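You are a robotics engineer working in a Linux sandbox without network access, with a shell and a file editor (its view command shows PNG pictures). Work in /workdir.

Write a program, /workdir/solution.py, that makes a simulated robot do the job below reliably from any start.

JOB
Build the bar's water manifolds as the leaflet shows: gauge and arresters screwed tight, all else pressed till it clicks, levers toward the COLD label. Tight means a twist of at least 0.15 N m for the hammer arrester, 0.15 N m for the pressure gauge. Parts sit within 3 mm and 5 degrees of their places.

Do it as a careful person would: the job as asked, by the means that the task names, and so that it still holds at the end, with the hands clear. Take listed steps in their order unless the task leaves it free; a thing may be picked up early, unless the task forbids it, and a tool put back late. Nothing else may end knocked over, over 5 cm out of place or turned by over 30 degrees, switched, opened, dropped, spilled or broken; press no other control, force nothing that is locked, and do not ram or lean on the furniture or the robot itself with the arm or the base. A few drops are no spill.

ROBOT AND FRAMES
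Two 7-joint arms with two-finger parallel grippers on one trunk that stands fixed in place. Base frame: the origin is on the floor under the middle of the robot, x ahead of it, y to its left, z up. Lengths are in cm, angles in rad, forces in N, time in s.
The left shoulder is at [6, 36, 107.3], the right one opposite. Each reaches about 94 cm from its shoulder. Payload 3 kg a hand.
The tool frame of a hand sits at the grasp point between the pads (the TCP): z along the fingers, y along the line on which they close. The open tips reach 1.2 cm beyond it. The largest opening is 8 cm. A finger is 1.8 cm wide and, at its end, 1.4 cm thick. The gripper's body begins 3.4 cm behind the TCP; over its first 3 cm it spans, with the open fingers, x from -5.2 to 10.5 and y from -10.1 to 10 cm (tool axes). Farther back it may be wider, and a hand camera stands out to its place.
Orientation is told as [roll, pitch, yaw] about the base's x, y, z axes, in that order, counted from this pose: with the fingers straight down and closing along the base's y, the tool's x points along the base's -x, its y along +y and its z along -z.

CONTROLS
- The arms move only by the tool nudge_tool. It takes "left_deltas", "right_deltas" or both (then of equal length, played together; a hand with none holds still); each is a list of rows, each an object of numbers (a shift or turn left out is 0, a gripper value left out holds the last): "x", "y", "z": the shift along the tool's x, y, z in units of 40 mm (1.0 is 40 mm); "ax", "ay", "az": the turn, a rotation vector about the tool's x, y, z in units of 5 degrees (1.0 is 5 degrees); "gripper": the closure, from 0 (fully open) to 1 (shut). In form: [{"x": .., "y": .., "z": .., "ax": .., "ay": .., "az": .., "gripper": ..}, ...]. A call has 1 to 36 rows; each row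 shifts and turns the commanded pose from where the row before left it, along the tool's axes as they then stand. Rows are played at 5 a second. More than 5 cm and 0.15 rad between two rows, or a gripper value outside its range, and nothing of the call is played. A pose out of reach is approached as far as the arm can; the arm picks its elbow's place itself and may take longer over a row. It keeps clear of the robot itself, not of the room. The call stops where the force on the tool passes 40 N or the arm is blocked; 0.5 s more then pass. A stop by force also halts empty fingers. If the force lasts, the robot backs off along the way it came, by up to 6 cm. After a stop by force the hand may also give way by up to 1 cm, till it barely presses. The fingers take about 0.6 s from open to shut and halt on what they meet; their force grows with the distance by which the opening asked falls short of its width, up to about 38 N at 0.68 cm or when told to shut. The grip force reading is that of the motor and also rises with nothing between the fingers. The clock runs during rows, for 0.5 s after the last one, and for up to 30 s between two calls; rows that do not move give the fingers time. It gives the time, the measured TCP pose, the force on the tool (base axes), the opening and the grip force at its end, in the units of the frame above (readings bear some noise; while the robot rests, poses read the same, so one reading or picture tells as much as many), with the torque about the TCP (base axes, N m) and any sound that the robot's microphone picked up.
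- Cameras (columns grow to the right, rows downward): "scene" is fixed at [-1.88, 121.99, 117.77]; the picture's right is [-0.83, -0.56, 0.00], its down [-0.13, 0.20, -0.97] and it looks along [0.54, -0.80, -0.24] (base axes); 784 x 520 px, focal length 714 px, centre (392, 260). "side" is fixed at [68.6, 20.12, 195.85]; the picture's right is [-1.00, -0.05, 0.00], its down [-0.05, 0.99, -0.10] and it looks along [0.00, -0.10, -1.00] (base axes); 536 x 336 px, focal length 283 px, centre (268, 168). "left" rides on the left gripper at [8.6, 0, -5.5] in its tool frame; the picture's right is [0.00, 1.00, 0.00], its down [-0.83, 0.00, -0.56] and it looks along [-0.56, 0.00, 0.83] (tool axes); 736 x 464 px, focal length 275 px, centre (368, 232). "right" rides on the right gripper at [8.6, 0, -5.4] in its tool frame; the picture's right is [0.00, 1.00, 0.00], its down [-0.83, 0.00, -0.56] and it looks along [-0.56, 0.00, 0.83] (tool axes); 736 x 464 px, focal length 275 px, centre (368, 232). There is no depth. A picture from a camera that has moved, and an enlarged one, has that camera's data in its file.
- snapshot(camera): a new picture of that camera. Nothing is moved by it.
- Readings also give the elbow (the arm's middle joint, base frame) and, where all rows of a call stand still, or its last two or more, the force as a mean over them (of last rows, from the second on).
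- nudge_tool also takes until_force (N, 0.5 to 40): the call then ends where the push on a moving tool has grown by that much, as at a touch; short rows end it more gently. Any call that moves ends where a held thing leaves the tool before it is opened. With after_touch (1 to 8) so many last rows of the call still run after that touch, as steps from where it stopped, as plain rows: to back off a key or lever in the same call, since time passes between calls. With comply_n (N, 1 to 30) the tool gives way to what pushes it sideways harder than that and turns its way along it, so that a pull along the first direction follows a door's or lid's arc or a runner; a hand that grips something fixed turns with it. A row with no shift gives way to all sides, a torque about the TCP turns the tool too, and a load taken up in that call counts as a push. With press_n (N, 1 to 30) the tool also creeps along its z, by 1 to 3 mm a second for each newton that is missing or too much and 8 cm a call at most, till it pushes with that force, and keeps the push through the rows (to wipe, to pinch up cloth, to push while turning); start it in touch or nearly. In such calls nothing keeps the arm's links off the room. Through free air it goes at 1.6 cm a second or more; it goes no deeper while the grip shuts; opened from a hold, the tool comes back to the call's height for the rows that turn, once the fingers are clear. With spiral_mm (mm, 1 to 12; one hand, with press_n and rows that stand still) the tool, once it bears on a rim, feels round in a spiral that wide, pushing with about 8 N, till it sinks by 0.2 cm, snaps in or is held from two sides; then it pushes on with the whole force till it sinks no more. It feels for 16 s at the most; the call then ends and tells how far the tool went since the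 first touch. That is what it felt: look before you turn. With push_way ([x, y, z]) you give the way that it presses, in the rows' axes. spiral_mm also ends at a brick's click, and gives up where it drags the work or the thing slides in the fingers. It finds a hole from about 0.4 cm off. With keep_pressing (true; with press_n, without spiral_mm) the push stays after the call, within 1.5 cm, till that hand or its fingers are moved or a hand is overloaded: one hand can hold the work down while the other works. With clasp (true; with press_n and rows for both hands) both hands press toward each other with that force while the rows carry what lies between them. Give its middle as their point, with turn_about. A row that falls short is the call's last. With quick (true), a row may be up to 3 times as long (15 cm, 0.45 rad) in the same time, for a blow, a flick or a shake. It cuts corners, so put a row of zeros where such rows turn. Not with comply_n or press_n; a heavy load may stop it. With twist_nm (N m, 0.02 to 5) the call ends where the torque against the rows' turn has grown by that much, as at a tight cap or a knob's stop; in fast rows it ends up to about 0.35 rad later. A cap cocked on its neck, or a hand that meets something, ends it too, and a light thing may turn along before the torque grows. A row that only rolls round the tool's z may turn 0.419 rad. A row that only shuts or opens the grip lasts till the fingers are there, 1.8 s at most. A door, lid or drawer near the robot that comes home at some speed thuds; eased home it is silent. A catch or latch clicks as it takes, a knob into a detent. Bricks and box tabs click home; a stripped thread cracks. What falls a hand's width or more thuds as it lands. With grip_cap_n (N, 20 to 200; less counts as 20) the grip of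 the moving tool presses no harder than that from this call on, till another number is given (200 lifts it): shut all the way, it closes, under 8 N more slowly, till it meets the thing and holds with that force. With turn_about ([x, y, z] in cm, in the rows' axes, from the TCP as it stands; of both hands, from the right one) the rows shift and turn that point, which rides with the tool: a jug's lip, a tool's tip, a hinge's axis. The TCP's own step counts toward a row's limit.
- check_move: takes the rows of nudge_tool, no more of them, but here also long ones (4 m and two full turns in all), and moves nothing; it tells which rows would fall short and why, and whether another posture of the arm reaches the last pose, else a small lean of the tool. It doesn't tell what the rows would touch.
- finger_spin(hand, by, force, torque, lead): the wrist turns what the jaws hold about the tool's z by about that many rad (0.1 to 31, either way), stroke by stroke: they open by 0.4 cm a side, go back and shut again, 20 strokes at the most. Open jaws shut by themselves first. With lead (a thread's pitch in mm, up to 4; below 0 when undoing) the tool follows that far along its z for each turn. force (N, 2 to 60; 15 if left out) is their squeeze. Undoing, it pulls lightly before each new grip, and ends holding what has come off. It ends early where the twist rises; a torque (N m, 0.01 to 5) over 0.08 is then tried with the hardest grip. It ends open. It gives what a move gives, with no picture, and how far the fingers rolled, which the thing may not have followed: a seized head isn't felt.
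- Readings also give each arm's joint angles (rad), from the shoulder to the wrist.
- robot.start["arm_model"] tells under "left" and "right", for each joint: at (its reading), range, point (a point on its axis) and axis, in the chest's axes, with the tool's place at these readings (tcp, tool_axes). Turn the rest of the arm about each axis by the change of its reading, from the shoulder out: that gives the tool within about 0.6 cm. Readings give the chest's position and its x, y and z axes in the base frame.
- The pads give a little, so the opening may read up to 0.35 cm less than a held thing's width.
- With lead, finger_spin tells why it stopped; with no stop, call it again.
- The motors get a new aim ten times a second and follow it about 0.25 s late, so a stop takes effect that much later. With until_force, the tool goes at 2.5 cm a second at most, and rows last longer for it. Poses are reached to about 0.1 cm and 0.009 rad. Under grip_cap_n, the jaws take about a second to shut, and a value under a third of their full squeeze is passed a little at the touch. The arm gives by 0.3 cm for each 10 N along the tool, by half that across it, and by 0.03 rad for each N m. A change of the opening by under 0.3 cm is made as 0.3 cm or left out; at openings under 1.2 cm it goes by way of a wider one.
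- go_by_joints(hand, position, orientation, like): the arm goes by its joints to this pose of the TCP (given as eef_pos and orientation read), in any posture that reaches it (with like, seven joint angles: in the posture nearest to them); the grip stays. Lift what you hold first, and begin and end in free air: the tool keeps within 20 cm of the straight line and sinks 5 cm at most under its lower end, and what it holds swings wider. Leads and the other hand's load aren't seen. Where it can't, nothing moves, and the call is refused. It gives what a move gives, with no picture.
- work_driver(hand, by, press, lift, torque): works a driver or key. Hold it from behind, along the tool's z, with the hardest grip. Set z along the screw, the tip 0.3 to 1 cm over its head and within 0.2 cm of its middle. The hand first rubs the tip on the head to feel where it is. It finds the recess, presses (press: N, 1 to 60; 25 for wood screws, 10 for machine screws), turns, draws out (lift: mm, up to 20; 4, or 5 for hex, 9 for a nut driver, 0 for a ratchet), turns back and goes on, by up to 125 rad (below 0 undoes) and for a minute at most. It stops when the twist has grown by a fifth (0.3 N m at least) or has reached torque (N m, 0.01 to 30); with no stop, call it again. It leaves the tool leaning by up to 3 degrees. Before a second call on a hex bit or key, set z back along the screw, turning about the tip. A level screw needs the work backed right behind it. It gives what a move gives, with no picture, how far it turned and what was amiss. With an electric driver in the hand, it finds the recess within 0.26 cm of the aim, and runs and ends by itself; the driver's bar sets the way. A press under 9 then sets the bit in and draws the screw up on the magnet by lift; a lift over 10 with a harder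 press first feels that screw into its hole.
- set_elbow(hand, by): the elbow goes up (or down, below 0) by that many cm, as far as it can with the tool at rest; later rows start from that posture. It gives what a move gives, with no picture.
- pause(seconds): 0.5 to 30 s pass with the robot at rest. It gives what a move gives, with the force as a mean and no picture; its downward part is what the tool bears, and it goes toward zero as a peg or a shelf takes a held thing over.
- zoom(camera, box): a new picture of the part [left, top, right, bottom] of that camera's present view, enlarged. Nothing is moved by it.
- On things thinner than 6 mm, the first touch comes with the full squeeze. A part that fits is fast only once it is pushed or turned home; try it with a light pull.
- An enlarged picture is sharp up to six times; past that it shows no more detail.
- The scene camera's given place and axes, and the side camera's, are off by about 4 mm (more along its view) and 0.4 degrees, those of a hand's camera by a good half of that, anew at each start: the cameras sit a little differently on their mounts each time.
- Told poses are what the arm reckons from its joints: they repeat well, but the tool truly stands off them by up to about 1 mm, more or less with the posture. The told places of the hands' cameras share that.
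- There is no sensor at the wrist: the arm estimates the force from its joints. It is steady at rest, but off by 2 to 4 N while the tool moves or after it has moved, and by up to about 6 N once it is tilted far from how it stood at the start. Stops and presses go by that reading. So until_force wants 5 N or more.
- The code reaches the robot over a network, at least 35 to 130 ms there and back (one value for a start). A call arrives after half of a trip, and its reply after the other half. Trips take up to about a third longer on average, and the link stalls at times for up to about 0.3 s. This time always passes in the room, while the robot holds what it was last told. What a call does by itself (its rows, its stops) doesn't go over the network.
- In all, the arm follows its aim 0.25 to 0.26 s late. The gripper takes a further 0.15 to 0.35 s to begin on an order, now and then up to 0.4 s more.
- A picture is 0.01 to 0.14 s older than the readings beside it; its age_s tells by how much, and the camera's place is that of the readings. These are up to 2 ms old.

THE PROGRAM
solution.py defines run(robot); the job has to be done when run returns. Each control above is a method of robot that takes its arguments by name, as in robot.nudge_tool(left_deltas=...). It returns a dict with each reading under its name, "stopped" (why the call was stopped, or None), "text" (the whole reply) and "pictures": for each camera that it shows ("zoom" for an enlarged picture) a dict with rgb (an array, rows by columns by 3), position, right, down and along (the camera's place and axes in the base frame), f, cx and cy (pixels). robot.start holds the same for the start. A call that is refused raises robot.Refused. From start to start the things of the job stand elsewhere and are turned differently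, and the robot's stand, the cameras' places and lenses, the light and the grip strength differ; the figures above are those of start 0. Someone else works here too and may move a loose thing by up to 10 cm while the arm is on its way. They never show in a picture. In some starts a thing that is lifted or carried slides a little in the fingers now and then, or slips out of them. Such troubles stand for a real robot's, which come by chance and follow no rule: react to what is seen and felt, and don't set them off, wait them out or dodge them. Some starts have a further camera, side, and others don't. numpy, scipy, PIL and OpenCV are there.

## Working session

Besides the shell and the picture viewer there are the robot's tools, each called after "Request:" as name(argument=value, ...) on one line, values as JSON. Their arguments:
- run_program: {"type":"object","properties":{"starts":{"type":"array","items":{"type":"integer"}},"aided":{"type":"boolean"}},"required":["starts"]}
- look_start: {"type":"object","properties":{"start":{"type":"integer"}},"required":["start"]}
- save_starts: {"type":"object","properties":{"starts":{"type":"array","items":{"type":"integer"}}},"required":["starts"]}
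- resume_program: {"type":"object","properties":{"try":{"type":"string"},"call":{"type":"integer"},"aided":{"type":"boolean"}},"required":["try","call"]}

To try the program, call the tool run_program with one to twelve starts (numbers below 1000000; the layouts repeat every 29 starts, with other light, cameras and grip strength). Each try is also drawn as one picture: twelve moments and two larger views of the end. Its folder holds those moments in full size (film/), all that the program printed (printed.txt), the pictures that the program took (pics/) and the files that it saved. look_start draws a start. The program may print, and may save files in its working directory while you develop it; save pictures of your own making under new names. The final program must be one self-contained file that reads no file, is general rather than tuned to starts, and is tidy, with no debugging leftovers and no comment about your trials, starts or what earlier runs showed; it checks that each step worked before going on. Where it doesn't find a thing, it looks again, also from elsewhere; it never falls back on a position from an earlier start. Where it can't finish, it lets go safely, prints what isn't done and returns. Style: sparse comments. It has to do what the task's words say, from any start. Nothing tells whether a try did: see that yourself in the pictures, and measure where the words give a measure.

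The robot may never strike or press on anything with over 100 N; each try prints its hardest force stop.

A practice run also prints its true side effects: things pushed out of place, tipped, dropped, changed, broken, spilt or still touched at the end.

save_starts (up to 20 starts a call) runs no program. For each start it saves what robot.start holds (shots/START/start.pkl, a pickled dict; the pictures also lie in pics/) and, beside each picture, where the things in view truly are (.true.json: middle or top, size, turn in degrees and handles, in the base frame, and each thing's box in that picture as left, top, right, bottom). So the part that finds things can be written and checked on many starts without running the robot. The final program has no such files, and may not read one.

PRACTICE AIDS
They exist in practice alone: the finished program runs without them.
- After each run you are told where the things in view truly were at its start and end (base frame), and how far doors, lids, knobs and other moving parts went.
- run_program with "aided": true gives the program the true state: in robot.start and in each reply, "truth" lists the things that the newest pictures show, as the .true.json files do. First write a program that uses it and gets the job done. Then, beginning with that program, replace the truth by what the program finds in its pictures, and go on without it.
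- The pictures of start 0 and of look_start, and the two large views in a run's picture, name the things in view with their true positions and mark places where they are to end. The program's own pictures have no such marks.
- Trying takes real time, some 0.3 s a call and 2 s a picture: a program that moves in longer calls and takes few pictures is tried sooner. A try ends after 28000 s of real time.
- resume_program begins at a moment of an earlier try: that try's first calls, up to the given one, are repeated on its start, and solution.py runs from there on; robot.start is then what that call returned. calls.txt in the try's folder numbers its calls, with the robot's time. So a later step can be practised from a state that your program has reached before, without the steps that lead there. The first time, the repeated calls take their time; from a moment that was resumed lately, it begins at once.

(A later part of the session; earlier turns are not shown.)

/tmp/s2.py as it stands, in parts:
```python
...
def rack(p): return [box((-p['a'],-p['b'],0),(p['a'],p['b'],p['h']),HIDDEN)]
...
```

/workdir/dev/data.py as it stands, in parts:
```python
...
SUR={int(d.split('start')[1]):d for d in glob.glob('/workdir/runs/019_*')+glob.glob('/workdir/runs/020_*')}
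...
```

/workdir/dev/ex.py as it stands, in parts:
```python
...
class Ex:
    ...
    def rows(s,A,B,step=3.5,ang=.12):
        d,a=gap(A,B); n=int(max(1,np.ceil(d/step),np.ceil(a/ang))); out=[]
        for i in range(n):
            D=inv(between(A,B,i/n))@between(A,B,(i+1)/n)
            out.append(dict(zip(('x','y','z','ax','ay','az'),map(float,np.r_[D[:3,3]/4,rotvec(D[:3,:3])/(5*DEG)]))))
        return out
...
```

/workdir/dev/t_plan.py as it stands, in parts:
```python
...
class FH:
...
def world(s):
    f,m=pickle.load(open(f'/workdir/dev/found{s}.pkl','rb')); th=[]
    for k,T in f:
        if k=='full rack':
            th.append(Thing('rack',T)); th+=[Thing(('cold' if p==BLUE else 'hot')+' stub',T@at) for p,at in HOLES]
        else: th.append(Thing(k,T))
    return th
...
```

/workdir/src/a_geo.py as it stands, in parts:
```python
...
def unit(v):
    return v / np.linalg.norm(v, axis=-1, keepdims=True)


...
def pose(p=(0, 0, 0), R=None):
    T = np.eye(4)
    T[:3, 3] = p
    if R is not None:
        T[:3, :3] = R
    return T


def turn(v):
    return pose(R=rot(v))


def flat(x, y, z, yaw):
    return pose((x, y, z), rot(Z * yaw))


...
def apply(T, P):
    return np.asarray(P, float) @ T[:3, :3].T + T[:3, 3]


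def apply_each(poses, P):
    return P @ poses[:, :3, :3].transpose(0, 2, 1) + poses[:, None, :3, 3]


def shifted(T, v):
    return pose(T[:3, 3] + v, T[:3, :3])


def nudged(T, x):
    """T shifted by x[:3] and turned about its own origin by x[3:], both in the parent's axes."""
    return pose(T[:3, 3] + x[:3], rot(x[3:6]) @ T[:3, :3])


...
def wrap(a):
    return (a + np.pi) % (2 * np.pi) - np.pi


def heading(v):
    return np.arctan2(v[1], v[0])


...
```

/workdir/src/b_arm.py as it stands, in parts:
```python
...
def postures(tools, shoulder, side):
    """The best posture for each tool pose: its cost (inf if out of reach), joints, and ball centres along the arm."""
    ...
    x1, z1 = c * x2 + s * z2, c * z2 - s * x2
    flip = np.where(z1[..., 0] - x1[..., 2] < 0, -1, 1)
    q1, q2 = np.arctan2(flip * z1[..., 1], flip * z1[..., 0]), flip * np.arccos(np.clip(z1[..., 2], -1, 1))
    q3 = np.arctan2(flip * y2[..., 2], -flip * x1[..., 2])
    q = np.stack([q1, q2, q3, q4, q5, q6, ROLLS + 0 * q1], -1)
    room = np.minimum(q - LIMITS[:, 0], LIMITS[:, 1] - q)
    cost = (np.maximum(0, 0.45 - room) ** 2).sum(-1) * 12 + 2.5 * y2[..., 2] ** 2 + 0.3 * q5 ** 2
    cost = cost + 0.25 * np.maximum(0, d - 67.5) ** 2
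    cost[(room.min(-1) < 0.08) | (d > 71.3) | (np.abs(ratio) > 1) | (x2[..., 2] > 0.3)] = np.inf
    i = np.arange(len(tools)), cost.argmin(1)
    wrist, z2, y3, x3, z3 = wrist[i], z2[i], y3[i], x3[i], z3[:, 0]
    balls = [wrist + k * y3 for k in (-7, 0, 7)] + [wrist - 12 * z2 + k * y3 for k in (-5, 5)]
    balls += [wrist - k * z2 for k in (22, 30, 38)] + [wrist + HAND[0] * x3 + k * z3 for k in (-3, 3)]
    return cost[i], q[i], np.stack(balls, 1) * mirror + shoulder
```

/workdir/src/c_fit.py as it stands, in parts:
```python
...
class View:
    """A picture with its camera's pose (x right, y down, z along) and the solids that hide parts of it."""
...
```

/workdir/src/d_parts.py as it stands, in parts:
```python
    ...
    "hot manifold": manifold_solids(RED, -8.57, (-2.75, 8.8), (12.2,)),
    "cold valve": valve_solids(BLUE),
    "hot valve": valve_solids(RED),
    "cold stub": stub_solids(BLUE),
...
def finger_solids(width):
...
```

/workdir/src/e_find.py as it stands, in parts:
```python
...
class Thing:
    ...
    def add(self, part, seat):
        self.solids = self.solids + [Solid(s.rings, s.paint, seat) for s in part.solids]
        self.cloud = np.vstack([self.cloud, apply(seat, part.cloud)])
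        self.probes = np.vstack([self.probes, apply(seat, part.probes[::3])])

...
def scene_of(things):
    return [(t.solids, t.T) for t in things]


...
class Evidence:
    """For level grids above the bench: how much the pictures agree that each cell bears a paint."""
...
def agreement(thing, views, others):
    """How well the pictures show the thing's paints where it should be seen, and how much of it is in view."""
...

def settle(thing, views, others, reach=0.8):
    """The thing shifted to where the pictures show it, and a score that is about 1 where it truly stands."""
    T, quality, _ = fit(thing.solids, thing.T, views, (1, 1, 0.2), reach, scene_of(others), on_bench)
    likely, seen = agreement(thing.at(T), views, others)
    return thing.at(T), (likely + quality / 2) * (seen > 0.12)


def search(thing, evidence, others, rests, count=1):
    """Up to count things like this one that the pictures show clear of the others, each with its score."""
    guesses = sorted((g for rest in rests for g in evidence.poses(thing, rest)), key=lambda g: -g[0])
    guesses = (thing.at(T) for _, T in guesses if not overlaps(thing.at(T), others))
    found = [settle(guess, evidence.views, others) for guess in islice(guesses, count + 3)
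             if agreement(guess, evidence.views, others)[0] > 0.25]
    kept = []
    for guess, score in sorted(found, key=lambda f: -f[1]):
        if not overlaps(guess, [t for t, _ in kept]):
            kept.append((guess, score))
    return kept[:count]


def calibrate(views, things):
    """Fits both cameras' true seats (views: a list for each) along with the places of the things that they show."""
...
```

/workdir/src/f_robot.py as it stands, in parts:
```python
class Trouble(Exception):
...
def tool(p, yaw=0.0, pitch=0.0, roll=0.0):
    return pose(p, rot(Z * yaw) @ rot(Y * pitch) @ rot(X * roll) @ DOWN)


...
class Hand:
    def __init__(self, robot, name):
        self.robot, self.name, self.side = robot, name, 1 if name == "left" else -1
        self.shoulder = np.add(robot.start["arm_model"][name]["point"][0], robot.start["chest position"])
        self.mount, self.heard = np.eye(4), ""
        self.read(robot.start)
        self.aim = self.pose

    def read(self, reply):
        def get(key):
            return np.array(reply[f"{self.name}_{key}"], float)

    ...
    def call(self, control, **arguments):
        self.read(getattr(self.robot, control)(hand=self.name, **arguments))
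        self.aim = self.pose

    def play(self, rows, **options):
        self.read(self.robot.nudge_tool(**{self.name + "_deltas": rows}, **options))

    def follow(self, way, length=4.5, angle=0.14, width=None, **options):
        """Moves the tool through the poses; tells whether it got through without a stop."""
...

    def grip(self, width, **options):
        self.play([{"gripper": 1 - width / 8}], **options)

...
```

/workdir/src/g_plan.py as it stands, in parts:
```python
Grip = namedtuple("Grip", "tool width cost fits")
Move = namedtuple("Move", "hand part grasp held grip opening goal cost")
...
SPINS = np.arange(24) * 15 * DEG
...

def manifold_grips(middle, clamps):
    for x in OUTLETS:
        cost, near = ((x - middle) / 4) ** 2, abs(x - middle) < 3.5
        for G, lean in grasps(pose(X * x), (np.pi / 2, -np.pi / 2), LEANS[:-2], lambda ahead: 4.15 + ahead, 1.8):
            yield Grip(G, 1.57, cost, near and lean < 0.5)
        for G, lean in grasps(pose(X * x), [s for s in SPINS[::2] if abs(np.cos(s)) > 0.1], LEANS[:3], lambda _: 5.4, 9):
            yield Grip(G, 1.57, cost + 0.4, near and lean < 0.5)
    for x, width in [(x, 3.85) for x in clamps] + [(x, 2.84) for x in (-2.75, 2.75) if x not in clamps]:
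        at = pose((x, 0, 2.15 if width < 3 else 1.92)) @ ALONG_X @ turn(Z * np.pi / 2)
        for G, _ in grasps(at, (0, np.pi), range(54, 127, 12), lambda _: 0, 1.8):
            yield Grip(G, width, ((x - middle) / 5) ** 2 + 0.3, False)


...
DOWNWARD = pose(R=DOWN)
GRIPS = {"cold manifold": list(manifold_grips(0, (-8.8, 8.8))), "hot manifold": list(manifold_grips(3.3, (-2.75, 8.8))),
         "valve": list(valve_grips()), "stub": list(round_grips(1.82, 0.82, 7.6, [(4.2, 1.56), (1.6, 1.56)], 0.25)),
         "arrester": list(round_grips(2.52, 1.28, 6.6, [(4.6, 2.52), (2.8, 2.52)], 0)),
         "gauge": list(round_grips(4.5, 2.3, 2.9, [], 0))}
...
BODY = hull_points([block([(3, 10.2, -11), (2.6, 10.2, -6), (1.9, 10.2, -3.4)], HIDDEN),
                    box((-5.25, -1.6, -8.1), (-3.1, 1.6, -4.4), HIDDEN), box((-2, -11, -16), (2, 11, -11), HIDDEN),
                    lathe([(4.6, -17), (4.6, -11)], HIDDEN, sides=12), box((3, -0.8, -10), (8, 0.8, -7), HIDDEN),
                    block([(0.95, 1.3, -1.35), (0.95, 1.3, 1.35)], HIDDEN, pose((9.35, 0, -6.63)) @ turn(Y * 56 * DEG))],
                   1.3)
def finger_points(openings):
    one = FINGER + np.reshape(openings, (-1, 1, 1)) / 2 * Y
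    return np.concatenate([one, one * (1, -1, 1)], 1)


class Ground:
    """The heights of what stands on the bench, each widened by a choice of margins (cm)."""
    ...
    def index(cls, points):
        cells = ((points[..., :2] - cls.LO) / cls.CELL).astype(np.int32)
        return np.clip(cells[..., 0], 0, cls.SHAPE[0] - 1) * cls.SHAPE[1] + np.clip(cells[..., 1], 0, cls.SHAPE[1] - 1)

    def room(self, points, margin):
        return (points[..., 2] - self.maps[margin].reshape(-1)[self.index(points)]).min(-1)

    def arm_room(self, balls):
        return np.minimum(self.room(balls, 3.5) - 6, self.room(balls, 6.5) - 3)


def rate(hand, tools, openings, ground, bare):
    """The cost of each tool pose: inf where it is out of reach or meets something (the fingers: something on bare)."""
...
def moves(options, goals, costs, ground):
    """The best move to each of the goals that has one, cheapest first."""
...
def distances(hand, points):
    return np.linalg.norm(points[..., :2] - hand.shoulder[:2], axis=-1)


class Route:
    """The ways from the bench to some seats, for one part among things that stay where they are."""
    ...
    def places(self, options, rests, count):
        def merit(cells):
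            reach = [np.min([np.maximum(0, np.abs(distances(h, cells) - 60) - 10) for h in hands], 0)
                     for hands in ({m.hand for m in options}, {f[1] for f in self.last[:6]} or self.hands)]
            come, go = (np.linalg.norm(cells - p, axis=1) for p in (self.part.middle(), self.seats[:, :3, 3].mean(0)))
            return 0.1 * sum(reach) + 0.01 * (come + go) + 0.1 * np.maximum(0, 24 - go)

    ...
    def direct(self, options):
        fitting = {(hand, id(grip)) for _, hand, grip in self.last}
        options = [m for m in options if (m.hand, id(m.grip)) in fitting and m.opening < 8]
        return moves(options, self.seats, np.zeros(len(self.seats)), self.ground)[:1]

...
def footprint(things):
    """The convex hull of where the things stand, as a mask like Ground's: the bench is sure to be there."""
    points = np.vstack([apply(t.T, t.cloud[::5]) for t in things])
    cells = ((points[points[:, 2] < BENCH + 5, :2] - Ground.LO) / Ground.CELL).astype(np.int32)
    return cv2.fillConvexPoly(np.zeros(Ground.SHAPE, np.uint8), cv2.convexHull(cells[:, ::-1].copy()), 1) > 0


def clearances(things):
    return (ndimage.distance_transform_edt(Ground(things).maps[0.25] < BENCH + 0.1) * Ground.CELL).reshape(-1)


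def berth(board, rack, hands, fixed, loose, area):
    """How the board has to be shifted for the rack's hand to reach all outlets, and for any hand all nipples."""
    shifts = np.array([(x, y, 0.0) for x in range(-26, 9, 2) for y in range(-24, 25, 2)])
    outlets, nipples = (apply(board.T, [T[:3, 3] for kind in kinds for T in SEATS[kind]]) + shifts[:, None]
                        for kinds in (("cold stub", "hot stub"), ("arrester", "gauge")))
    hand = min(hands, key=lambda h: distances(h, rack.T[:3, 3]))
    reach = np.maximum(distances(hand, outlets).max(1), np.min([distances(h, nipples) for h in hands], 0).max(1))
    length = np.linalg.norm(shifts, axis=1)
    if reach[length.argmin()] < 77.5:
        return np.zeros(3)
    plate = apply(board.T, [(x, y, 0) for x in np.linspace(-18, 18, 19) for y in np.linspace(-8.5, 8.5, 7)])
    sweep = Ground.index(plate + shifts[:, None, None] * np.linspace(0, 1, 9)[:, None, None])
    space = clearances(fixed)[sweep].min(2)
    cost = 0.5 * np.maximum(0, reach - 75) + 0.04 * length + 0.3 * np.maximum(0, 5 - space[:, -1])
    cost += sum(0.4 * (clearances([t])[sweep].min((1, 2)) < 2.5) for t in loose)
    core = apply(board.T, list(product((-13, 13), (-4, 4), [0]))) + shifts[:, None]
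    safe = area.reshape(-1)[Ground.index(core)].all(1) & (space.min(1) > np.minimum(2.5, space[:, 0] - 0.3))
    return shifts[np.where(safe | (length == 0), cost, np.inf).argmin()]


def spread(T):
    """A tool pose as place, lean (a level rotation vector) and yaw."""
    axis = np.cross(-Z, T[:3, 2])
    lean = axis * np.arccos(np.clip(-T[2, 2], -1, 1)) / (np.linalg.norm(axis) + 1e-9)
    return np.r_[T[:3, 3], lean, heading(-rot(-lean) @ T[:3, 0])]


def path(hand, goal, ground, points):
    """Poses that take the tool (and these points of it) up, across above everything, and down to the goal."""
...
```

```bash
cd /workdir && python - <<'EOF'
s=open('src/g_plan.py').read()
s=s.replace("""for hands in ({m.hand for m in options}, {f[1] for f in self.last[:6]} or self.hands)]""","""for hands in ({m.hand for m in options} or self.hands, {f[1] for f in self.last[:6]} or self.hands)]""")
open('src/g_plan.py','w').write(s)
s=open('src/e_find.py').read()
old=s[s.index("def settle("):s.index("def search(")]
new='''def settle(thing, views, others, reach=0.8, sigma=(1, 1, 0.2), move=on_bench):
    """The thing shifted to where the pictures show it, and a score that is over 1 where it clearly stands."""
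    T, quality, _ = fit(thing.solids, thing.T, views, sigma, reach, scene_of(others), move)
    likely, seen = agreement(thing.at(T), views, others)
    return thing.at(T), (likely + quality / 2) * (seen > 0.12)


'''
s=s.replace(old,new)
open('src/e_find.py','w').write(s)
s=open('src/f_robot.py').read()
s=s.replace('''        self.mount, self.heard = np.eye(4), ""
        self.read(robot.start)
        self.aim = self.pose
''','''        self.mount, self.heard, self.load, self.held, self.girth = np.eye(4), "", None, np.eye(4), 0
        self.read(robot.start)
        self.aim, self.camera = self.pose, inv(self.pose) @ View(robot.start["pictures"][name]).told
        self.parking = tool((36, 66 * self.side, 108))
''')
s=s[:s.index("    def grip(self")]+'''    def hold_still(self, rows, **options):
        self.play([{"x": 0.0}] * rows, **options)
        self.aim = self.pose

    def grip(self, width):
        self.play([{"gripper": 1 - width / 8}])
        self.aim = self.pose

    def rise(self, height, length=1.5):
        return self.follow([shifted(self.aim, Z * height)], length)

    def view(self):
        view = View(self.robot.snapshot(camera=self.name)["pictures"][self.name], self.mount)
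        self.aim = self.pose = view.told @ inv(self.camera)
        view.hiders = [(finger_solids(self.width), self.pose)]
        return view
'''
open('src/f_robot.py','w').write(s)
EOF
cat > src/h_rig.py <<'EOF'
SURVEY = (62, 40, 0, 15), (55, 14, 0, 20), (80, 16, -180, 30), (82, 46, -180, 30)
BENCH_BOX = (38, -68), (108, 76)
STOCK = ("gauge", 1), ("arrester", 2), ("cold valve", 3), ("hot valve", 3)
# These look the same the other way round, but fit only one way.
FLIPS = {"cold valve": turn(Y * np.pi), "hot valve": turn(Y * np.pi), "cold manifold": turn(Z * np.pi)}
SURE = 0.7


def rests_of(thing, heights=(0,)):
    rests = RESTS[thing.family][:2 if thing.family == "valve" else 3]
    return [pose(Z * (BENCH + height)) @ rest for height in heights for rest in rests]


def near(A, B, distance, angle):
    return np.all(np.less(gap(A, B), (distance, angle * DEG)))


class Rig:
    """The two hands and what they have seen of the bench."""

    def __init__(self, robot):
        self.hands = [Hand(robot, name) for name in ("left", "right")]
        self.things, self.lost = [], set()

    def others(self, thing):
        return [t for t in self.things if t is not thing]

    def outline(self, hand, width):
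        load = [apply(hand.held, hand.load.probes)] if hand.load else []
        return np.vstack([BODY, finger_points([width])[0], *load])

    def check_load(self, hand):
        part = hand.load
        if part and hand.width < hand.girth - 0.7:
            self.unload(hand)
            part.T = shifted(part.T, Z * (BENCH - apply(part.T, part.cloud)[:, 2].min()))
            self.lost.add(part)
            raise Trouble(f"the {part.kind} slipped out of the {hand.name} hand")

    def unload(self, hand):
        hand.load.T = hand.pose @ hand.held
        self.things.append(hand.load)
        hand.load = None

    def travel(self, hand, goal):
        for other in self.hands:
            if other is not hand and not near(other.pose, other.parking, 5, 180):
                self.move(other, other.parking)
        self.move(hand, goal)

    def move(self, hand, goal):
        """Takes the hand to the goal, open unless it bears a load."""
        ground, points = Ground(self.things), self.outline(hand, hand.width if hand.load else 8)
        for _ in range(3):
            way = [goal, goal] if near(hand.aim, goal, 2.5, 12) else path(hand, goal, ground, points)
            hand.follow(way, width=None if hand.load else 8)
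            self.check_load(hand)
            if near(hand.pose, goal, 0.7, 3):
                return
            if "force" in (hand.stopped or ""):
                raise Trouble(f"the {hand.name} hand met something on its way")
        raise Trouble(f"the {hand.name} hand did not get there")

    def viewpoints(self, hand, point, distance, count):
        """Up to count tool poses, well apart, from which the hand's camera looks at the point."""
        ground, tools, extra = Ground(self.things), [], []
        for yaw, pitch, farther in product(SPINS[::2], (0, 15, 30), (0, 6, 12)):
            T = tool((0, 0, 0), yaw, pitch * DEG)
            tools.append(shifted(T, point - apply(T @ hand.camera, Z * (distance + farther))))
            extra.append(farther / 8)
        tools, chosen = np.array(tools), []
        cost = rate(hand, tools, 8, ground, ground) + extra
        cost[ground.room(apply_each(tools, self.outline(hand, 8)), 3.5) < 3] = np.inf
        while len(chosen) < count and cost.min() < 3:
            chosen.append(tools[cost.argmin()])
            cost[tools[:, :2, 0] @ unit(chosen[-1][:2, 0]) > 0.25] = np.inf
        return sorted(chosen, key=lambda T: wrap(hand.side * spread(T)[6] + 1))

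    def overlook(self, hand, goals):
        views = []
        for goal in goals:
            try:
                self.travel(hand, goal)
            except Trouble as trouble:
                print(trouble)
            views.append(hand.view())
        return views

    def far_views(self, hand, aside=0):
        return self.overlook(hand, [tool((x - aside / 2, (y + aside) * hand.side, 104 + abs(aside) / 3),
                                         yaw * hand.side * DEG, pitch * DEG) for x, y, yaw, pitch in SURVEY])

    def find(self, kind, count, views, least):
        """Adds that many things of the kind from the views (a list for each hand), looking again if need be."""
        thing = Thing(kind)
        for aside in 8, -8, None:
            found = search(thing, self.evidence, self.things, rests_of(thing), count)
            if len(found) == count and found[-1][1] > least:
                self.things += [t for t, _ in found]
                return
            if aside:
                for hand, own in zip(self.hands, views):
                    own += self.far_views(hand, aside)
                self.evidence = Evidence(views[0] + views[1], *BENCH_BOX, 0.4)
        raise Trouble(f"did not find the {kind}")

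    def survey(self):
        far = [self.far_views(hand) for hand in self.hands]
        self.evidence = Evidence(far[0] + far[1], *BENCH_BOX, 0.4)
        for kind in "leaflet", "board", "cold manifold", "hot manifold", "full rack":
            self.find(kind, 1, far, 0.45)
        self.leaflet, self.board = self.things[:2]
        close = {hand: self.overlook(hand, self.viewpoints(hand, self.board.middle(), 24, 3)) for hand in self.hands[::-1]}
        mounts = calibrate([own + close[hand] for hand, own in zip(self.hands, far)], self.things[1:])
        for hand, mount in zip(self.hands, mounts):
            hand.mount = mount
        self.rack = Thing("rack", self.things.pop().T)
        self.things += [self.rack] + [Thing("cold stub" if paint == BLUE else "hot stub", self.rack.T @ at)
                                      for paint, at in HOLES]
        self.evidence = Evidence(far[0] + far[1], *BENCH_BOX, 0.4)
        for kind, count in STOCK:
            self.find(kind, count, far, SURE)
        self.area = footprint(self.things)

    def locate(self, thing, views, radius):
        """Brings the thing's pose up to date from the views, or counts it as lost."""
        others = [t for t in self.others(thing) if t not in self.lost]
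        found = [settle(thing, views, others)]
        if found[0][1] < SURE:
            middle = thing.middle()[:2]
            span = radius + np.ptp(thing.cloud, axis=0).max() / 2
            found += search(thing, Evidence(views, middle - span, middle + span, 0.4), others, rests_of(thing))
        best, score = max(found, key=lambda f: f[1])
        if score < SURE:
            self.lost.add(thing)
        else:
            self.lost.discard(thing)
            thing.T = min(best.T, best.T @ FLIPS.get(thing.kind, np.eye(4)), key=lambda T: gap(T, thing.T)[1])

    def measure(self, hand, view):
        """Finds how the load sits between the fingers."""
        def in_hand(T, x):
            return hand.pose @ nudged(np.eye(4), x) @ inv(hand.pose) @ T

        found = []
        for tilt in 0, -0.3, 0.3, -0.6, 0.6:
            guess = hand.load.at(hand.pose @ turn(Y * tilt) @ hand.held)
            found.append(settle(guess, [view], self.things, 1.2, (0.5, 0.06, 0.5, 0.04, 0.15, 0.1), in_hand))
            if found[-1][1] > 1:
                break
        best, score = max(found, key=lambda f: f[1])
        if score < SURE:
            raise Trouble(f"the {hand.load.kind} does not sit in the fingers as it should")
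        hand.held = inv(hand.pose) @ best.T
        view.hiders.append((best.solids, best.T))

    def observe(self, hand, focus=None):
        """Takes a picture and checks the load, the thing in focus and whatever else it shows."""
        view = hand.view()
        if hand.load:
            self.measure(hand, view)
        for thing in sorted(self.things, key=lambda t: t is focus):
            if thing not in (self.leaflet, self.rack):
                likely, seen = agreement(thing, [view], self.others(thing))
                if thing is focus or (seen > 0.4 and likely < 0.3):
                    self.locate(thing, [view], 12)
        if focus in self.lost:
            raise Trouble(f"the {focus.kind} is not where it was")

    def seek(self):
        """Looks for what is lost: around its last place, then all over the bench."""
        for thing in list(self.lost):
            views, middle = [], np.r_[thing.middle()[:2], BENCH]
            hands = sorted(self.hands, key=lambda h: distances(h, middle))
            for hand, radius in zip(hands * 2, (15, 25, 45, 90)):
                if thing in self.lost:
                    views += (self.overlook(hand, self.viewpoints(hand, middle, 28, 2)) if radius < 30
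                              else self.far_views(hand))
                    self.locate(thing, views, radius)
            if thing in self.lost:
                raise Trouble(f"the {thing.kind} is nowhere to be seen")
EOF
cat > src/i_job.py <<'EOF'
STEPS = ("cold manifold", "hot manifold"), ("arrester", "gauge"), ("cold valve", "hot valve"), ("cold stub", "hot stub")
# How far above its seat each part meets the rim of what takes it.
ENTRY = {"manifold": 0.7, "arrester": 1.3, "gauge": 1.3, "valve": 2.0, "stub": 2.1}
TWIST, PITCH = 0.3, 1.75


class Job(Rig):
    def __init__(self, robot):
        super().__init__(robot)
        self.open, self.shunned = {kind: list(seats) for kind, seats in SEATS.items()}, []

    def parts(self, kinds=SEATS):
        return [t for t in self.things if t.kind in kinds]

    def holds(self, part, things):
        """The ways to take the part; those that failed before come last."""
        options = [m._replace(cost=m.cost + sum(3 * (h is m.hand and near(T, m.grasp, 2, 25)) for h, T in self.shunned))
                   for m in holds(part, self.hands, things)]
        return sorted(options, key=lambda m: m.cost)

    def route(self, part, things, board=None):
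        seats = [(board or self.board).T @ seat for seat in self.open[part.kind]]
        return Route(part, seats, self.hands, things, self.area)

    def present_hold(self, hand):
        return [Move(hand, hand.load, hand.pose, hand.held, Grip(inv(hand.held), hand.girth, 0, False), 0, None, 0)]

    def take(self, move):
        hand, part, before = move.hand, move.part, move.part.T
        height = max(5, 1.5 - Ground(self.things).room(apply(move.grasp, self.outline(hand, 8)), 1.5))
        self.travel(hand, shifted(move.grasp, Z * height))
        self.observe(hand, part)
        if not near(before, part.T, 1.2, 12):
            raise Trouble(f"the {part.kind} has been moved")
        grasp = part.T @ inv(before) @ move.grasp
        hand.follow([shifted(grasp, Z * (height - 1))] * 4, width=move.opening)
        hand.follow([shifted(grasp, Z * 0.6), grasp], 0.5, until_force=9)
        if hand.stopped and hand.pose[2, 3] > grasp[2, 3] + 0.3:
            raise Trouble(f"the fingers met something beside the {part.kind}")
        hand.grip(0)
        if abs(hand.width - move.grip.width) > 0.45:
            raise Trouble(f"the fingers did not close on the {part.kind} as they should")
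        self.things.remove(part)
        hand.load, hand.held, hand.girth = part, move.held, hand.width

    def release(self, hand, height=4):
        hand.grip(min(8, hand.width + 1.5))
        if hand.load:
            self.unload(hand)
        hand.rise(height)

    def hover(self, hand, goal, height, focus=None):
        """Brings the load above its goal (which rides with the thing in focus) and gives that goal as now seen."""
        for _ in range(4):
            self.travel(hand, shifted(goal @ inv(hand.held), Z * height))
            held, before = hand.held, [t.T for t in self.things]
            base = focus.T if focus else np.eye(4)
            self.observe(hand, focus)
            goal = (focus.T if focus else np.eye(4)) @ inv(base) @ goal
            changed = not near(held, hand.held, 0.6, 6) or not all(near(T, t.T, 1, 5) for T, t in zip(before, self.things))
            if changed and not moves(self.present_hold(hand), goal, 0, Ground(self.things)):
                raise Trouble(f"the {hand.load.kind} can't go there as things now stand")
            above = shifted(goal @ inv(hand.held), Z * height)
            if near(hand.pose, above, 0.5, 2.5):
                return goal
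        raise Trouble(f"the {hand.load.kind} does not come to rest above its place")

    def lower(self, hand, goal, start, force):
        """Lowers the load from start cm above the goal till it bears; gives how far above the goal it stands."""
        T = goal @ inv(hand.held)
        hand.follow([shifted(T, Z * max(start, hand.pose[2, 3] - T[2, 3] - 0.5))] + [shifted(T, Z * start)] * 2, 1.0)
        self.check_load(hand)
        hand.follow([shifted(T, -Z * 0.5)], 0.18, until_force=force)
        self.check_load(hand)
        return self.height(hand, goal)

    def height(self, hand, goal):
        return (hand.pose @ hand.held)[2, 3] - goal[2, 3]

    def set_down(self, hand, goal):
        part = hand.load
        goal = self.hover(hand, goal, 3)
        if self.lower(hand, goal, 0.6, 5) > 0.7:
            raise Trouble(f"something is in the way under the {part.kind}")
        self.release(hand)
        part.T = shifted(goal, (part.T[:3, 3] - goal[:3, 3]) * (1, 1, 0))

    def enter(self, hand, goal):
        """Gets the load past the rim of its seat."""
        entry = ENTRY[hand.load.family]
        for _ in range(3):
            goal = self.hover(hand, goal, entry + 1.5, self.board)
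            touch = self.lower(hand, goal, entry + 0.5, 6)
            if entry - 0.4 < touch < entry + 0.5:
                hand.hold_still(3, press_n=9, spiral_mm=4, push_way=(-hand.pose[2, :3]).tolist())
                self.check_load(hand)
            if self.height(hand, goal) < entry - 0.35:
                return goal
            hand.rise(2.5)
        raise Trouble(f"the {hand.load.kind} does not enter its seat")

    def press(self, hand, goal):
        """Presses the load home, harder and harder; tells whether it clicked."""
        if "snap" not in hand.heard:
            hand.hold_still(4, press_n=28, push_way=(-hand.pose[2, :3]).tolist())
        for push in [0.12] * 6 + [0.5] * 2:
            self.check_load(hand)
            if "snap" in hand.heard or (push > 0.2 and self.height(hand, goal) < 0.15):
                break
            hand.follow([shifted(hand.aim, -Z * push)])
        return "snap" in hand.heard

    def screw(self, hand, goal):
        part = hand.load
        for _ in range(3):
            hand.call("finger_spin", by=31, force=25, torque=TWIST, lead=PITCH)
            if hand.stopped:
                break
        if "twist" not in (hand.stopped or ""):
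            raise Trouble(f"the {part.kind} did not get tight")

    def fit(self, hand, goal):
        part, hand.heard = hand.load, ""
        goal = self.enter(hand, goal)
        if part.family in ("arrester", "gauge"):
            self.screw(hand, goal)
        elif not self.press(hand, goal):
            wrong_way = part.kind in FLIPS and self.height(hand, goal) < 0.3
            hand.rise(ENTRY[part.family] + 3, 0.7)
            if wrong_way:
                hand.held = hand.held @ FLIPS[part.kind]
            raise Trouble(f"the {part.kind} did not click" + wrong_way * "; it has to go the other way round")
        self.release(hand)
        self.things.remove(part)
        seats = self.open[part.kind]
        self.board.add(part, seats.pop(np.argmin([gap(self.board.T @ seat, goal)[0] for seat in seats])))

    def deliver(self, move):
        if move.goal[2, 3] > BENCH + 1.5 and any(gap(self.board.T @ s, move.goal)[0] < 1 for s in self.open[move.part.kind]):
            self.fit(move.hand, move.goal)
        else:
            self.set_down(move.hand, move.goal)

    def perform(self, move):
        try:
            self.take(move)
            move.hand.rise(3.5, 1.0)
            self.check_load(move.hand)
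            self.deliver(move)
        except Trouble:
            self.shunned.append((move.hand, move.grasp))
            raise

    def free_hands(self):
        """Puts down what a hand still holds, and lifts the hands clear."""
        for hand in self.hands:
            if hand.load is self.board or (not hand.load and hand.width < 7.5):
                self.release(hand)
            for _ in range(3):
                try:
                    if hand.load:
                        part = hand.load.at(hand.pose @ hand.held)
                        for move in self.route(part, self.things).aside(self.present_hold(hand)):
                            self.set_down(hand, move.goal)
                except Trouble as trouble:
                    print(trouble)

    def built(self, kind, shift):
        """The board as it will stand, shifted, when the turn of this kind of part has come."""
        board = self.board.at(shifted(self.board.T, shift))
        last = next(i for i, step in enumerate(STEPS) if kind in step)
        for other in sum(STEPS[:last + 1], ()):
            for seat in self.open[other] if other != kind else ():
                board.add(Thing(other), seat)
        return board

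    def make_room(self, shift):
        """The next move that takes a part away from where the board will cover it or hem it in."""
        fixed = [self.leaflet, self.rack]
        sweep = [Thing("board", shifted(self.board.T, s * shift)) for s in np.linspace(0, 1, 5)] * bool(shift.any())
        space = clearances(sweep)
        for part in self.parts(STEPS[1] + STEPS[2]):
            later = [self.built(part.kind, shift)] + sweep
            covered = sweep and space[Ground.index(apply(part.T, part.probes))].min() < 1.2
            if covered or not any(m.cost < 3 for m in holds(part, self.hands, fixed + later)):
                others = self.others(part)
                for move in self.route(part, others + later, later[0]).aside(self.holds(part, others)):
                    return move

    def drag(self, shift):
        others = self.others(self.board)
        options = [m._replace(cost=m.cost - 0.1 * (m.grasp[:3, 3] - self.board.T[:3, 3]) @ unit(shift))
                   for m in self.holds(self.board, others)]
        for move in moves(sorted(options, key=lambda m: m.cost), shifted(self.board.T, shift), 0, Ground(others))[:1]:
            self.take(move)
            move.hand.follow([shifted(move.hand.aim, shift)], 0.9)
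            self.release(move.hand, 7)
            self.observe(move.hand, self.board)
            return
        raise Trouble("no hand can draw the board nearer")

    def unblock(self, parts):
        """A move that takes a neighbour away from one of these parts."""
        pairs = [(np.linalg.norm(part.middle() - other.middle()), part, other)
                 for part in parts for other in self.parts() if other is not part and other.family != "stub"]
        for distance, part, other in sorted(pairs, key=lambda p: p[0]):
            if distance < 24:
                others = self.others(other)
                space = [Thing("board", flat(*part.middle()[:2], BENCH, a)) for a in SPINS[:12:3]]
                for move in self.route(other, others + space).aside(self.holds(other, others)):
                    return move

    def choose(self, kinds):
        parts = [p for p in self.parts(kinds) if self.open[p.kind]]
        plans = [(self.route(p, self.others(p)), self.holds(p, self.others(p))) for p in parts]
        found = [m for route, options in plans for m in route.direct(options) if m.cost < 4]
        for route, options in sorted(plans, key=lambda p: p[1][0].cost if p[1] else np.inf):
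            if not any(m.cost < 5 for m in found):
                found += route.best(options)
        return min(found, key=lambda m: m.cost) if found else self.unblock(parts)

    def advance(self, step):
        """Does the next thing that the step needs."""
        self.seek()
        move, shift = None, np.zeros(3)
        if step is STEPS[1]:
            shift = berth(self.board, self.rack, self.hands, [self.leaflet, self.rack], self.parts(), self.area)
        if step in STEPS[:2]:
            move = self.make_room(shift)
        if not move and shift.any():
            return self.drag(shift)
        move = move or self.choose(step)
        if not move:
            raise Trouble("no way to go on with " + " or ".join(step))
        self.perform(move)

    def build(self):
        self.survey()
        for step in STEPS:
            troubles = 0
            for _ in range(40):
                if not any(self.open[kind] for kind in step):
                    break
                try:
                    self.advance(step)
                except Trouble as trouble:
                    print(trouble)
                    troubles += 1
                    if troubles > 12:
                        return
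                    self.free_hands()
            else:
                return


def run(robot):
    job = Job(robot)
    try:
        job.build()
        job.free_hands()
        for hand in job.hands:
            job.move(hand, hand.parking)
    except (Trouble, robot.Refused) as trouble:
        print(trouble)
    missing = [f"{len(seats)} x {kind}" for kind, seats in job.open.items() if seats]
    print("Not fitted: " + ", ".join(missing) if missing else "Both manifolds are built.")
EOF
cat > dev/t_sim.py <<'EOF'
exec(open('/workdir/dev/t_plan.py').read().split("if __name__")[0])
class SimJob(Job):
    def __init__(s,k):
        s.hands=[FH('left'),FH('right')]; s.lost=set(); s.things=world(k); s.leaflet,s.board=s.things[:2]; s.rack=[t for t in s.things if t.kind=='rack'][0]
        s.area=footprint(s.things); s.open={kind:list(v) for kind,v in SEATS.items()}; s.shunned=[]; s.log=[]
        for h in s.hands: h.load=None; h.width=8
    def survey(s): pass
    def perform(s,m):
        p=m.part; g=m.goal@inv(m.held)
        seats=s.open[p.kind]; d=[gap(s.board.T@x,m.goal)[0] for x in seats]
        tag='%s%s%s %.0f>%.0f'%(m.hand.name[0],':'+p.kind[0]+p.family[0],'~' if m.opening==8 else '',np.arccos(-m.grasp[2,2])/DEG,np.arccos(-g[2,2])/DEG)
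        if min(d)<1 and m.goal[2,3]>75.5:
            s.things.remove(p); s.board.add(p,seats.pop(int(np.argmin(d)))); tag+=' FIT'
        else: p.T=m.goal; tag+=' up' if m.goal[2,2]>.9 else ' lay'
        if m.cost>2.5 or 'FIT' not in tag or '0>0' not in tag: s.log.append(tag+' %.1f'%m.cost)
        s.n+=1
    def drag(s,shift): s.board.T=shifted(s.board.T,shift); s.log.append('DRAG %s'%shift[:2])
for k in map(int,sys.argv[1:]):
    j=SimJob(k); j.n=0; t=time.time(); j.build()
    print(k,'moves',j.n,'%.0fs'%(time.time()-t),{a:len(b) for a,b in j.open.items() if b} or 'DONE','|',', '.join(j.log),flush=True)
EOF
(python dev/t_sim.py 0 1 2 3 9 10 11 12 > /tmp/s1.txt 2>&1 &); python dev/t_sim.py 14 15 16 17 18 20 21 22 > /tmp/s2.txt 2>&1; sleep 20; cat /tmp/s1.txt /tmp/s2.txt | uniq -c | cut -c1-900
```

```text
      1 0 moves 28 13s DONE | l:hm 24>24 lay 11.5, l:hm 42>48 up 6.0, l:hm 24>24 FIT 1.6, r:aa~ 30>60 up 11.3, DRAG [-14.   0.], r:aa 24>66 up 5.1, l:cv 24>66 up 4.5, l:hv 42>48 up 3.5, l:cv 42>48 up 4.0, l:hv 42>48 up 3.6, l:hv 18>72 up 5.6, l:cv 36>36 lay 7.2, l:cv 36>54 up 4.1
      1 1 moves 27 14s DONE | l:hm 42>48 up 4.4, l:hv 36>54 up 4.2, DRAG [-16.   0.], r:aa 42>48 up 2.6, r:aa 18>72 up 5.5, l:cv 42>48 up 4.4, l:cv 42>48 up 4.5, l:hv 42>48 up 3.6, l:hv 42>48 up 4.0, l:cv 0>0 lay 5.4, l:cv 36>54 up 4.0, r:hs 12>12 FIT 0.1, r:cs 12>12 FIT 0.1, r:hs 12>12 FIT 0.8
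      1 2 moves 29 16s DONE | l:hv 24>66 up 5.6, l:hm 42>48 up 6.2, r:aa 36>54 up 4.3, r:aa 15>15 lay 14.7, r:aa 0>0 lay 5.5, r:aa 42>48 up 4.0, l:hv 30>60 up 4.8, l:cv 42>48 up 3.7, l:cv 18>72 up 5.2, l:cv 18>72 up 5.8, l:hv 0>0 lay 8.2, r:hv 18>72 up 6.5
     13 no way to go on with cold valve or hot valve
      1 3 moves 19 12s {'cold stub': 3, 'hot valve': 1, 'hot stub': 3} | l:hm 30>60 up 5.7, r:aa 48>42 up 3.6, r:aa 30>60 up 4.7, l:cv 42>48 up 3.6, l:cv 42>48 up 4.0, l:hv 42>48 up 3.7, l:hv 24>66 up 6.4, l:cv 0>0 lay 5.0, l:cv 42>48 up 3.8
     13 no way to go on with cold valve or hot valve
      1 9 moves 20 13s {'cold valve': 1, 'cold stub': 3, 'hot stub': 3} | r:aa~ 18>72 up 14.0, r:aa~ 48>42 up 11.6, l:hm 42>48 up 5.4, l:hm 12>12 FIT 0.6, l:aa 0>0 up 1.5, DRAG [-8. -2.], l:cv 42>48 up 3.3, l:hv 42>48 up 3.2, l:hv 42>48 up 3.4, l:cv 42>48 up 3.8, l:hv 0>0 lay 6.7, l:hv 24>66 up 5.2
      1 10 moves 28 18s DONE | l:cm 12>12 FIT 0.1, l:hm 0>0 lay 7.0, l:hm 30>60 up 4.9, l:cv 36>54 up 5.6, DRAG [-10.  -2.], r:aa 36>54 up 2.9, r:aa 42>48 up 3.3, l:cv 30>60 up 4.5, l:hv 36>54 up 4.0, l:hv 0>0 lay 4.6, l:hv 42>48 up 3.2, l:hv 42>48 up 4.4, l:cv 42>48 up 3.7
      1 11 moves 29 17s DONE | l:hv 18>18 lay 14.6, DRAG [-12.   0.], r:aa 36>54 up 3.4, l:aa 24>66 up 5.9, l:cv 36>54 up 3.4, l:hv 0>0 lay 4.9, l:cv 42>48 up 3.7, l:hv 42>48 up 3.2, l:hv 15>15 lay 4.8, l:hv 42>48 up 3.3, l:cv 18>18 lay 6.5, l:cv 30>60 up 4.8, l:hv 18>72 up 6.8, r:cs 12>12 FIT 0.1, r:hs 12>12 FIT 0.1, r:hs 12>12 FIT 0.4
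     13 no way to go on with arrester or gauge
      1 12 moves 7 9s {'arrester': 1, 'cold valve': 3, 'cold stub': 3, 'hot valve': 3, 'hot stub': 3} | l:hm 18>72 up 7.4, r:aa 0>0 lay 6.1, r:aa 48>42 up 4.2
     13 no way to go on with arrester or gauge
      1 14 moves 8 16s {'arrester': 1, 'cold valve': 3, 'cold stub': 3, 'hot valve': 3, 'hot stub': 3} | r:aa~ 0>0 lay 22.8, l:hm 15>15 lay 8.7, l:hm 36>54 up 5.6, l:hm 12>12 FIT 0.6, l:aa 18>72 up 7.4, DRAG [-12.   2.]
      1 15 moves 29 21s DONE | l:hm 12>12 lay 8.9, l:hm 42>48 up 4.7, l:hm 24>24 FIT 1.1, DRAG [-10.  -2.], l:aa 42>48 up 3.4, l:aa 36>54 up 3.2, l:hv 36>54 up 3.7, l:cv 30>60 up 4.8, l:hv 36>54 up 3.9, l:cv 42>48 up 3.5, l:hv 0>0 lay 5.1, l:hv 42>48 up 3.5, l:cv 18>18 lay 6.8, l:cv 42>48 up 3.7, r:hs 12>12 FIT 0.1
     13 no way to go on with cold valve or hot valve
      1 16 moves 20 15s {'cold stub': 3, 'hot valve': 1, 'hot stub': 3} | r:cm 12>12 FIT 0.5, l:hm 42>48 up 4.5, r:cv 48>42 up 4.3, DRAG [-6.  0.], r:aa 18>72 up 4.9, r:aa 0>0 lay 4.8, l:aa 42>48 up 3.3, l:cv 36>54 up 3.5, l:hv 18>72 up 5.2, l:hv 36>54 up 3.5, l:cv 0>0 lay 9.2, l:cv 24>66 up 7.8
      1 17 moves 28 12s DONE | r:cm 12>12 FIT 0.5, l:hm 36>54 up 7.7, r:hm 24>24 FIT 1.2, DRAG [-12.  -2.], r:aa 24>66 up 4.6, r:aa 36>54 up 3.1, l:cv 30>60 up 4.4, l:cv 36>54 up 4.6, l:hv 30>60 up 5.0, l:cv 30>60 up 6.0, l:hv 42>48 up 4.9, l:hv 24>66 up 7.0, r:hs 12>12 FIT 0.1, r:cs 12>12 FIT 0.1, r:cs 12>12 FIT 1.5, r:hs 12>12 FIT 2.0, r:cs 24>24 up 2.1, r:hs 36>36 up 2.9
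     13 no way to go on with arrester or gauge
      1 18 moves 7 8s {'arrester': 1, 'cold valve': 3, 'cold stub': 3, 'hot valve': 3, 'hot stub': 3} | l:hm 24>24 lay 10.8, l:hm 30>60 up 5.7, l:hm 12>12 FIT 1.0, DRAG [-2. -2.], r:aa 42>48 up 2.6
      1 20 moves 30 23s DONE | r:aa~ 30>60 up 10.5, l:hm 48>42 up 8.1, l:hm 24>24 FIT 1.6, l:cv 18>72 up 6.2, DRAG [-18.   0.], l:gg 0>0 up 2.5, DRAG [ 0. -2.], r:aa 30>60 up 4.4, l:hv 30>60 up 4.1, l:hv 18>72 up 5.3, l:hv 0>0 lay 5.3, l:hv 36>54 up 3.9, l:cv 0>0 lay 5.9, l:cv 30>60 up 4.5, l:cv 0>0 lay 7.4, l:cv 18>72 up 5.9, r:cs 12>12 FIT 0.1, r:hs 12>12 FIT 0.1, r:cs 12>12 FIT 0.1, r:hs 12>12 FIT 0.1, r:hs 12>12 FIT 2.5
     13 no way to go on with cold manifold or hot manifold
      1 21 moves 1 9s {'arrester': 2, 'gauge': 1, 'cold valve': 3, 'cold stub': 3, 'hot manifold': 1, 'hot valve': 3, 'hot stub': 3} | 
     13 no way to go on with arrester or gauge
      1 22 moves 8 13s {'arrester': 1, 'cold valve': 3, 'cold stub': 3, 'hot valve': 3, 'hot stub': 3} | l:hm 24>24 lay 9.9, l:hm 36>54 up 4.7, l:cv 42>48 up 3.4, DRAG [-4.  0.], r:aa 18>72 up 6.2
```

```bash
cd /workdir && cat > /tmp/t1.py <<'EOF'
exec(open('/workdir/dev/t_plan.py').read().split("if __name__")[0])
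for s in sorted(SUR):
  th=world(s)
  for p in th:
    if p.family in('valve','arrester','manifold','gauge'):
      h=min(hands,key=lambda h:distances(h,p.middle())); d=distances(h,p.middle())
      o=holds(p,hands,[th[0],th[1]]+[t for t in th if t.kind=='rack' or t.family=='stub'])
      if not o or o[0].cost>2.5:
        ax=p.T[:3,0] if p.family=='manifold' else p.T[:3,2]
        rel=wrap(heading(ax)-heading(p.middle()-h.shoulder))/DEG
        print(s,p.kind,p.middle().round(0),'dist %.1f rel %.0f'%(d,rel),len(o),o and '%.1f'%o[0].cost,'leaflet',th[0].T[:2,3].round(0),'clear %.1f'%clearances(th[:1])[Ground.index(apply(p.T,p.probes))].min())
EOF
python /tmp/t1.py
```

```text
3 hot valve [85. -7. 75.] dist 84.5 rel -90 0 [] leaflet [94. -1.] clear 4.2
9 arrester [87. -5. 75.] dist 86.2 rel -108 9 9.2 leaflet [93. -0.] clear 4.2
9 cold valve [87.  9. 75.] dist 85.3 rel 70 0 [] leaflet [93. -0.] clear 1.5
12 arrester [ 92. -37.  75.] dist 86.4 rel 11 0 [] leaflet [94. -9.] clear 2.7
14 arrester [ 93. -30.  75.] dist 87.2 rel -100 0 [] leaflet [93.  5.] clear 7.0
14 arrester [ 83. -16.  75.] dist 79.1 rel -102 1 10.5 leaflet [93.  5.] clear 5.5
14 cold valve [86.  9. 75.] dist 84.0 rel 108 0 [] leaflet [93.  5.] clear 5.5
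14 hot valve [85. 18. 75.] dist 81.4 rel 100 0 [] leaflet [93.  5.] clear 6.7
16 hot valve [86. 10. 75.] dist 83.6 rel 64 0 [] leaflet [93. -1.] clear 2.0
18 arrester [ 89. -44.  75.] dist 83.7 rel 155 0 [] leaflet [94. -5.] clear 13.7
20 hot manifold [92. 48. 76.] dist 86.7 rel -144 7 2.7 leaflet [99. 11.] clear 9.3
20 arrester [ 94. -26.  75.] dist 88.4 rel -146 2 7.3 leaflet [99. 11.] clear 13.4
21 hot manifold [85. 13. 76.] dist 82.1 rel 107 0 [] leaflet [92. 16.] clear 2.5
22 hot manifold [91. 41. 76.] dist 84.8 rel 127 4 3.1 leaflet [93.  8.] clear 0.5
22 arrester [ 93. -20.  75.] dist 88.3 rel 136 0 [] leaflet [93.  8.] clear 2.0
```

```bash
cd /workdir && cat > /tmp/t2.py <<'EOF'
exec(open('/workdir/dev/t_plan.py').read().split("if __name__")[0])
src=open('/workdir/src/b_arm.py').read().replace('d > 71.3','d > 71.8'); exec(src)
for s,kind,xy in ((9,'arrester',(87,-5)),(12,'arrester',(92,-37)),(14,'arrester',(93,-30)),(14,'arrester',(83,-16)),(18,'arrester',(89,-44)),(20,'arrester',(94,-26)),(22,'arrester',(93,-20))):
  th=world(s); p=min([t for t in th if t.kind==kind],key=lambda t:np.linalg.norm(t.middle()[:2]-xy))
  h=min(hands,key=lambda h:distances(h,p.middle()))
  g=Ground([th[0],th[1]]+[t for t in th if t.kind=='rack' or t.family=='stub'])
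  a=p.T[:3,2]; rows=[];tools=[];ops=[]
  for z,pitch,skew,roll,cam in product((0.7,2,3.3,4.6,6,7.3),range(-60,61,10),(0,-20,20,-35,35,-50,50),(0,-8,8,-15,15),(0,1)):
    if roll and abs(skew)>20 or abs(roll)>10 and skew: continue
    if min(z,8.2-z)<(1.8+2.6*np.sin(abs(skew)*DEG))/np.cos(skew*DEG)/2-0.3: continue
    R=rot(Z*(heading(a)+skew*DEG))@rot(X*roll*DEG)@rot(Y*pitch*DEG)@rot(Z*cam*np.pi)@DOWN
    op=2.6/np.cos(skew*DEG)+1.8*abs(np.tan(skew*DEG))+1.2
    T=pose(apply(p.T,(0,0,z)),R); low=apply(T,finger_points([op])[0])[:,2].min()
    T=shifted(T,Z*(BENCH+.2-low)); tools.append(T); rows.append((z,pitch,skew,roll,cam)); ops.append(op)
  tools=np.array(tools); rows=np.array(rows)
  r=[postures(tools[i:i+300],h.shoulder,h.side) for i in range(0,len(tools),300)]
  c,q,b=(np.concatenate([x[i] for x in r]) for i in range(3))
  tips=g.room(apply_each(tools,finger_points(ops)),.25); body=g.room(apply_each(tools,BODY),.75); arm=g.arm_room(b); d=np.linalg.norm(b[:,1]-h.shoulder,axis=1)
  print(s,p.middle(),'reach',(c<99).sum(),'+tips',((c<99)&(tips>.1)).sum(),'+body',((c<99)&(tips>.1)&(body>.45)).sum(),'+arm',((c<99)&(tips>.1)&(body>.45)&(arm>.5)).sum())
  ok=np.flatnonzero((c<99)&(tips>.1)&(body>.3))
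  score=c+abs(rows[:,2])/15+abs(rows[:,3])/6+np.maximum(0,1-arm)
  for i in ok[np.argsort(score[ok])][:4]: print('   ',rows[i],'c %.1f d %.1f body %.1f arm %.1f'%(c[i],d[i],body[i],arm[i]),q[i])
EOF
python /tmp/t2.py
```

```text
9 [86.66 -5.46 75.28] reach 65 +tips 65 +body 5 +arm 2
    [  4.6  50.  -50.    0.    0. ] c 2.4 d 70.1 body 0.4 arm 1.0 [0.22 1.37 0.33 0.92 0.9  0.16 1.7 ]
    [  3.3  50.  -50.    0.    0. ] c 2.9 d 70.4 body 0.5 arm 0.7 [0.25 1.39 0.31 0.89 0.87 0.16 1.75]
    [  3.3  30.  -50.    0.    0. ] c 6.7 d 71.5 body 1.9 arm 2.1 [ 0.08  1.52  0.64  0.7  -0.55  0.57 -3.5 ]
    [  3.3  40.  -50.    0.    0. ] c 5.2 d 70.5 body 1.3 arm -1.5 [-0.02  1.52  0.72  0.87 -0.63  0.32 -3.5 ]
12 [ 92.41 -37.21  75.28] reach 434 +tips 368 +body 22 +arm 17
    [  2. -20.   0.   0.   1.] c 3.1 d 70.8 body 3.5 arm 2.9 [-0.1   1.34  0.14  0.82 -0.08  0.64 -3.35]
    [  3.3 -30.    0.    0.    1. ] c 2.3 d 70.2 body 2.9 arm 0.1 [-0.18  1.36  0.28  0.9  -0.25  0.4  -3.3 ]
    [  2. -30.   0.   8.   1.] c 1.6 d 69.3 body 1.5 arm 0.6 [-0.31  1.32  0.45  1.02 -0.26  0.4  -3.35]
    [  2. -20.   0.  -8.   1.] c 2.2 d 70.4 body 3.2 arm 2.3 [-0.03  1.3   0.03  0.88 -0.16  0.59 -3.25]
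14 [ 93.01 -29.67  75.28] reach 10 +tips 10 +body 2 +arm 0
    [  4.6  50.  -50.    0.    0. ] c 4.0 d 71.1 body 0.5 arm -6.4 [-0.07  1.44  0.29  0.78  0.83  0.34  1.7 ]
    [  3.3  50.  -50.    0.    0. ] c 4.3 d 71.3 body 0.5 arm -6.4 [-0.01  1.45  0.19  0.74  0.93  0.36  1.7 ]
14 [ 82.67 -16.44  75.28] reach 763 +tips 307 +body 41 +arm 41
    [ 0.7 10.   0.   8.   1. ] c 0.4 d 68.8 body 0.5 arm 4.5 [ 0.22  1.18  0.09  1.06  0.09  0.74 -1.45]
    [2. 0. 0. 8. 1.] c 0.7 d 69.1 body 0.8 arm 6.0 [ 0.27  1.18  0.01  1.03 -0.06  0.79 -1.3 ]
    [0.7 0.  0.  8.  1. ] c 0.9 d 69.4 body 0.8 arm 6.0 [ 0.31  1.2  -0.02  1.   -0.02  0.81 -1.3 ]
    [  3.3 -10.    0.    8.    1. ] c 1.2 d 69.7 body 0.8 arm 6.3 [ 0.35  1.21 -0.11  0.97 -0.14  0.88 -1.2 ]
18 [ 89.33 -43.98  75.28] reach 598 +tips 356 +body 0 +arm 0
20 [ 93.84 -26.47  75.28] reach 147 +tips 147 +body 8 +arm 5
    [  6.  30. -20.   0.   1.] c 4.0 d 71.4 body 1.1 arm 1.9 [ 0.06  1.43  0.06  0.72  0.19  0.5  -0.45]
    [  6.  30. -20.   0.   0.] c 5.1 d 71.4 body 2.5 arm 1.3 [-0.06  1.45  0.31  0.72 -0.19  0.5  -3.45]
    [  7.3  50.    0.  -15.    0. ] c 4.1 d 71.2 body 0.6 arm 4.9 [-0.03  1.4   0.09  0.76  1.09  0.71  1.75]
    [  6.  30. -35.   0.   0.] c 3.5 d 71.1 body 0.6 arm 0.0 [ 0.1   1.41 -0.01  0.77  0.02  0.44 -3.15]
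22 [ 92.72 -19.58  75.28] reach 118 +tips 92 +body 15 +arm 5
    [ 7.3 50.   0.   0.   0. ] c 4.2 d 71.2 body 0.5 arm 1.9 [ 0.43  1.44 -0.35  0.76 -0.73  0.59 -1.55]
    [  7.3  20.    0.  -15.    1. ] c 3.5 d 71.2 body 2.2 arm 2.4 [ 0.26  1.38 -0.08  0.76 -0.02  0.58  0.9 ]
    [  7.3  20.    0.  -15.    0. ] c 3.5 d 71.2 body 2.4 arm 2.4 [ 0.22  1.38 -0.    0.76 -0.13  0.58 -2.2 ]
    [  6.  30.   0. -15.   0.] c 3.4 d 71.1 body 0.6 arm 0.7 [ 0.27  1.39 -0.12  0.78 -0.27  0.45 -2.  ]
```

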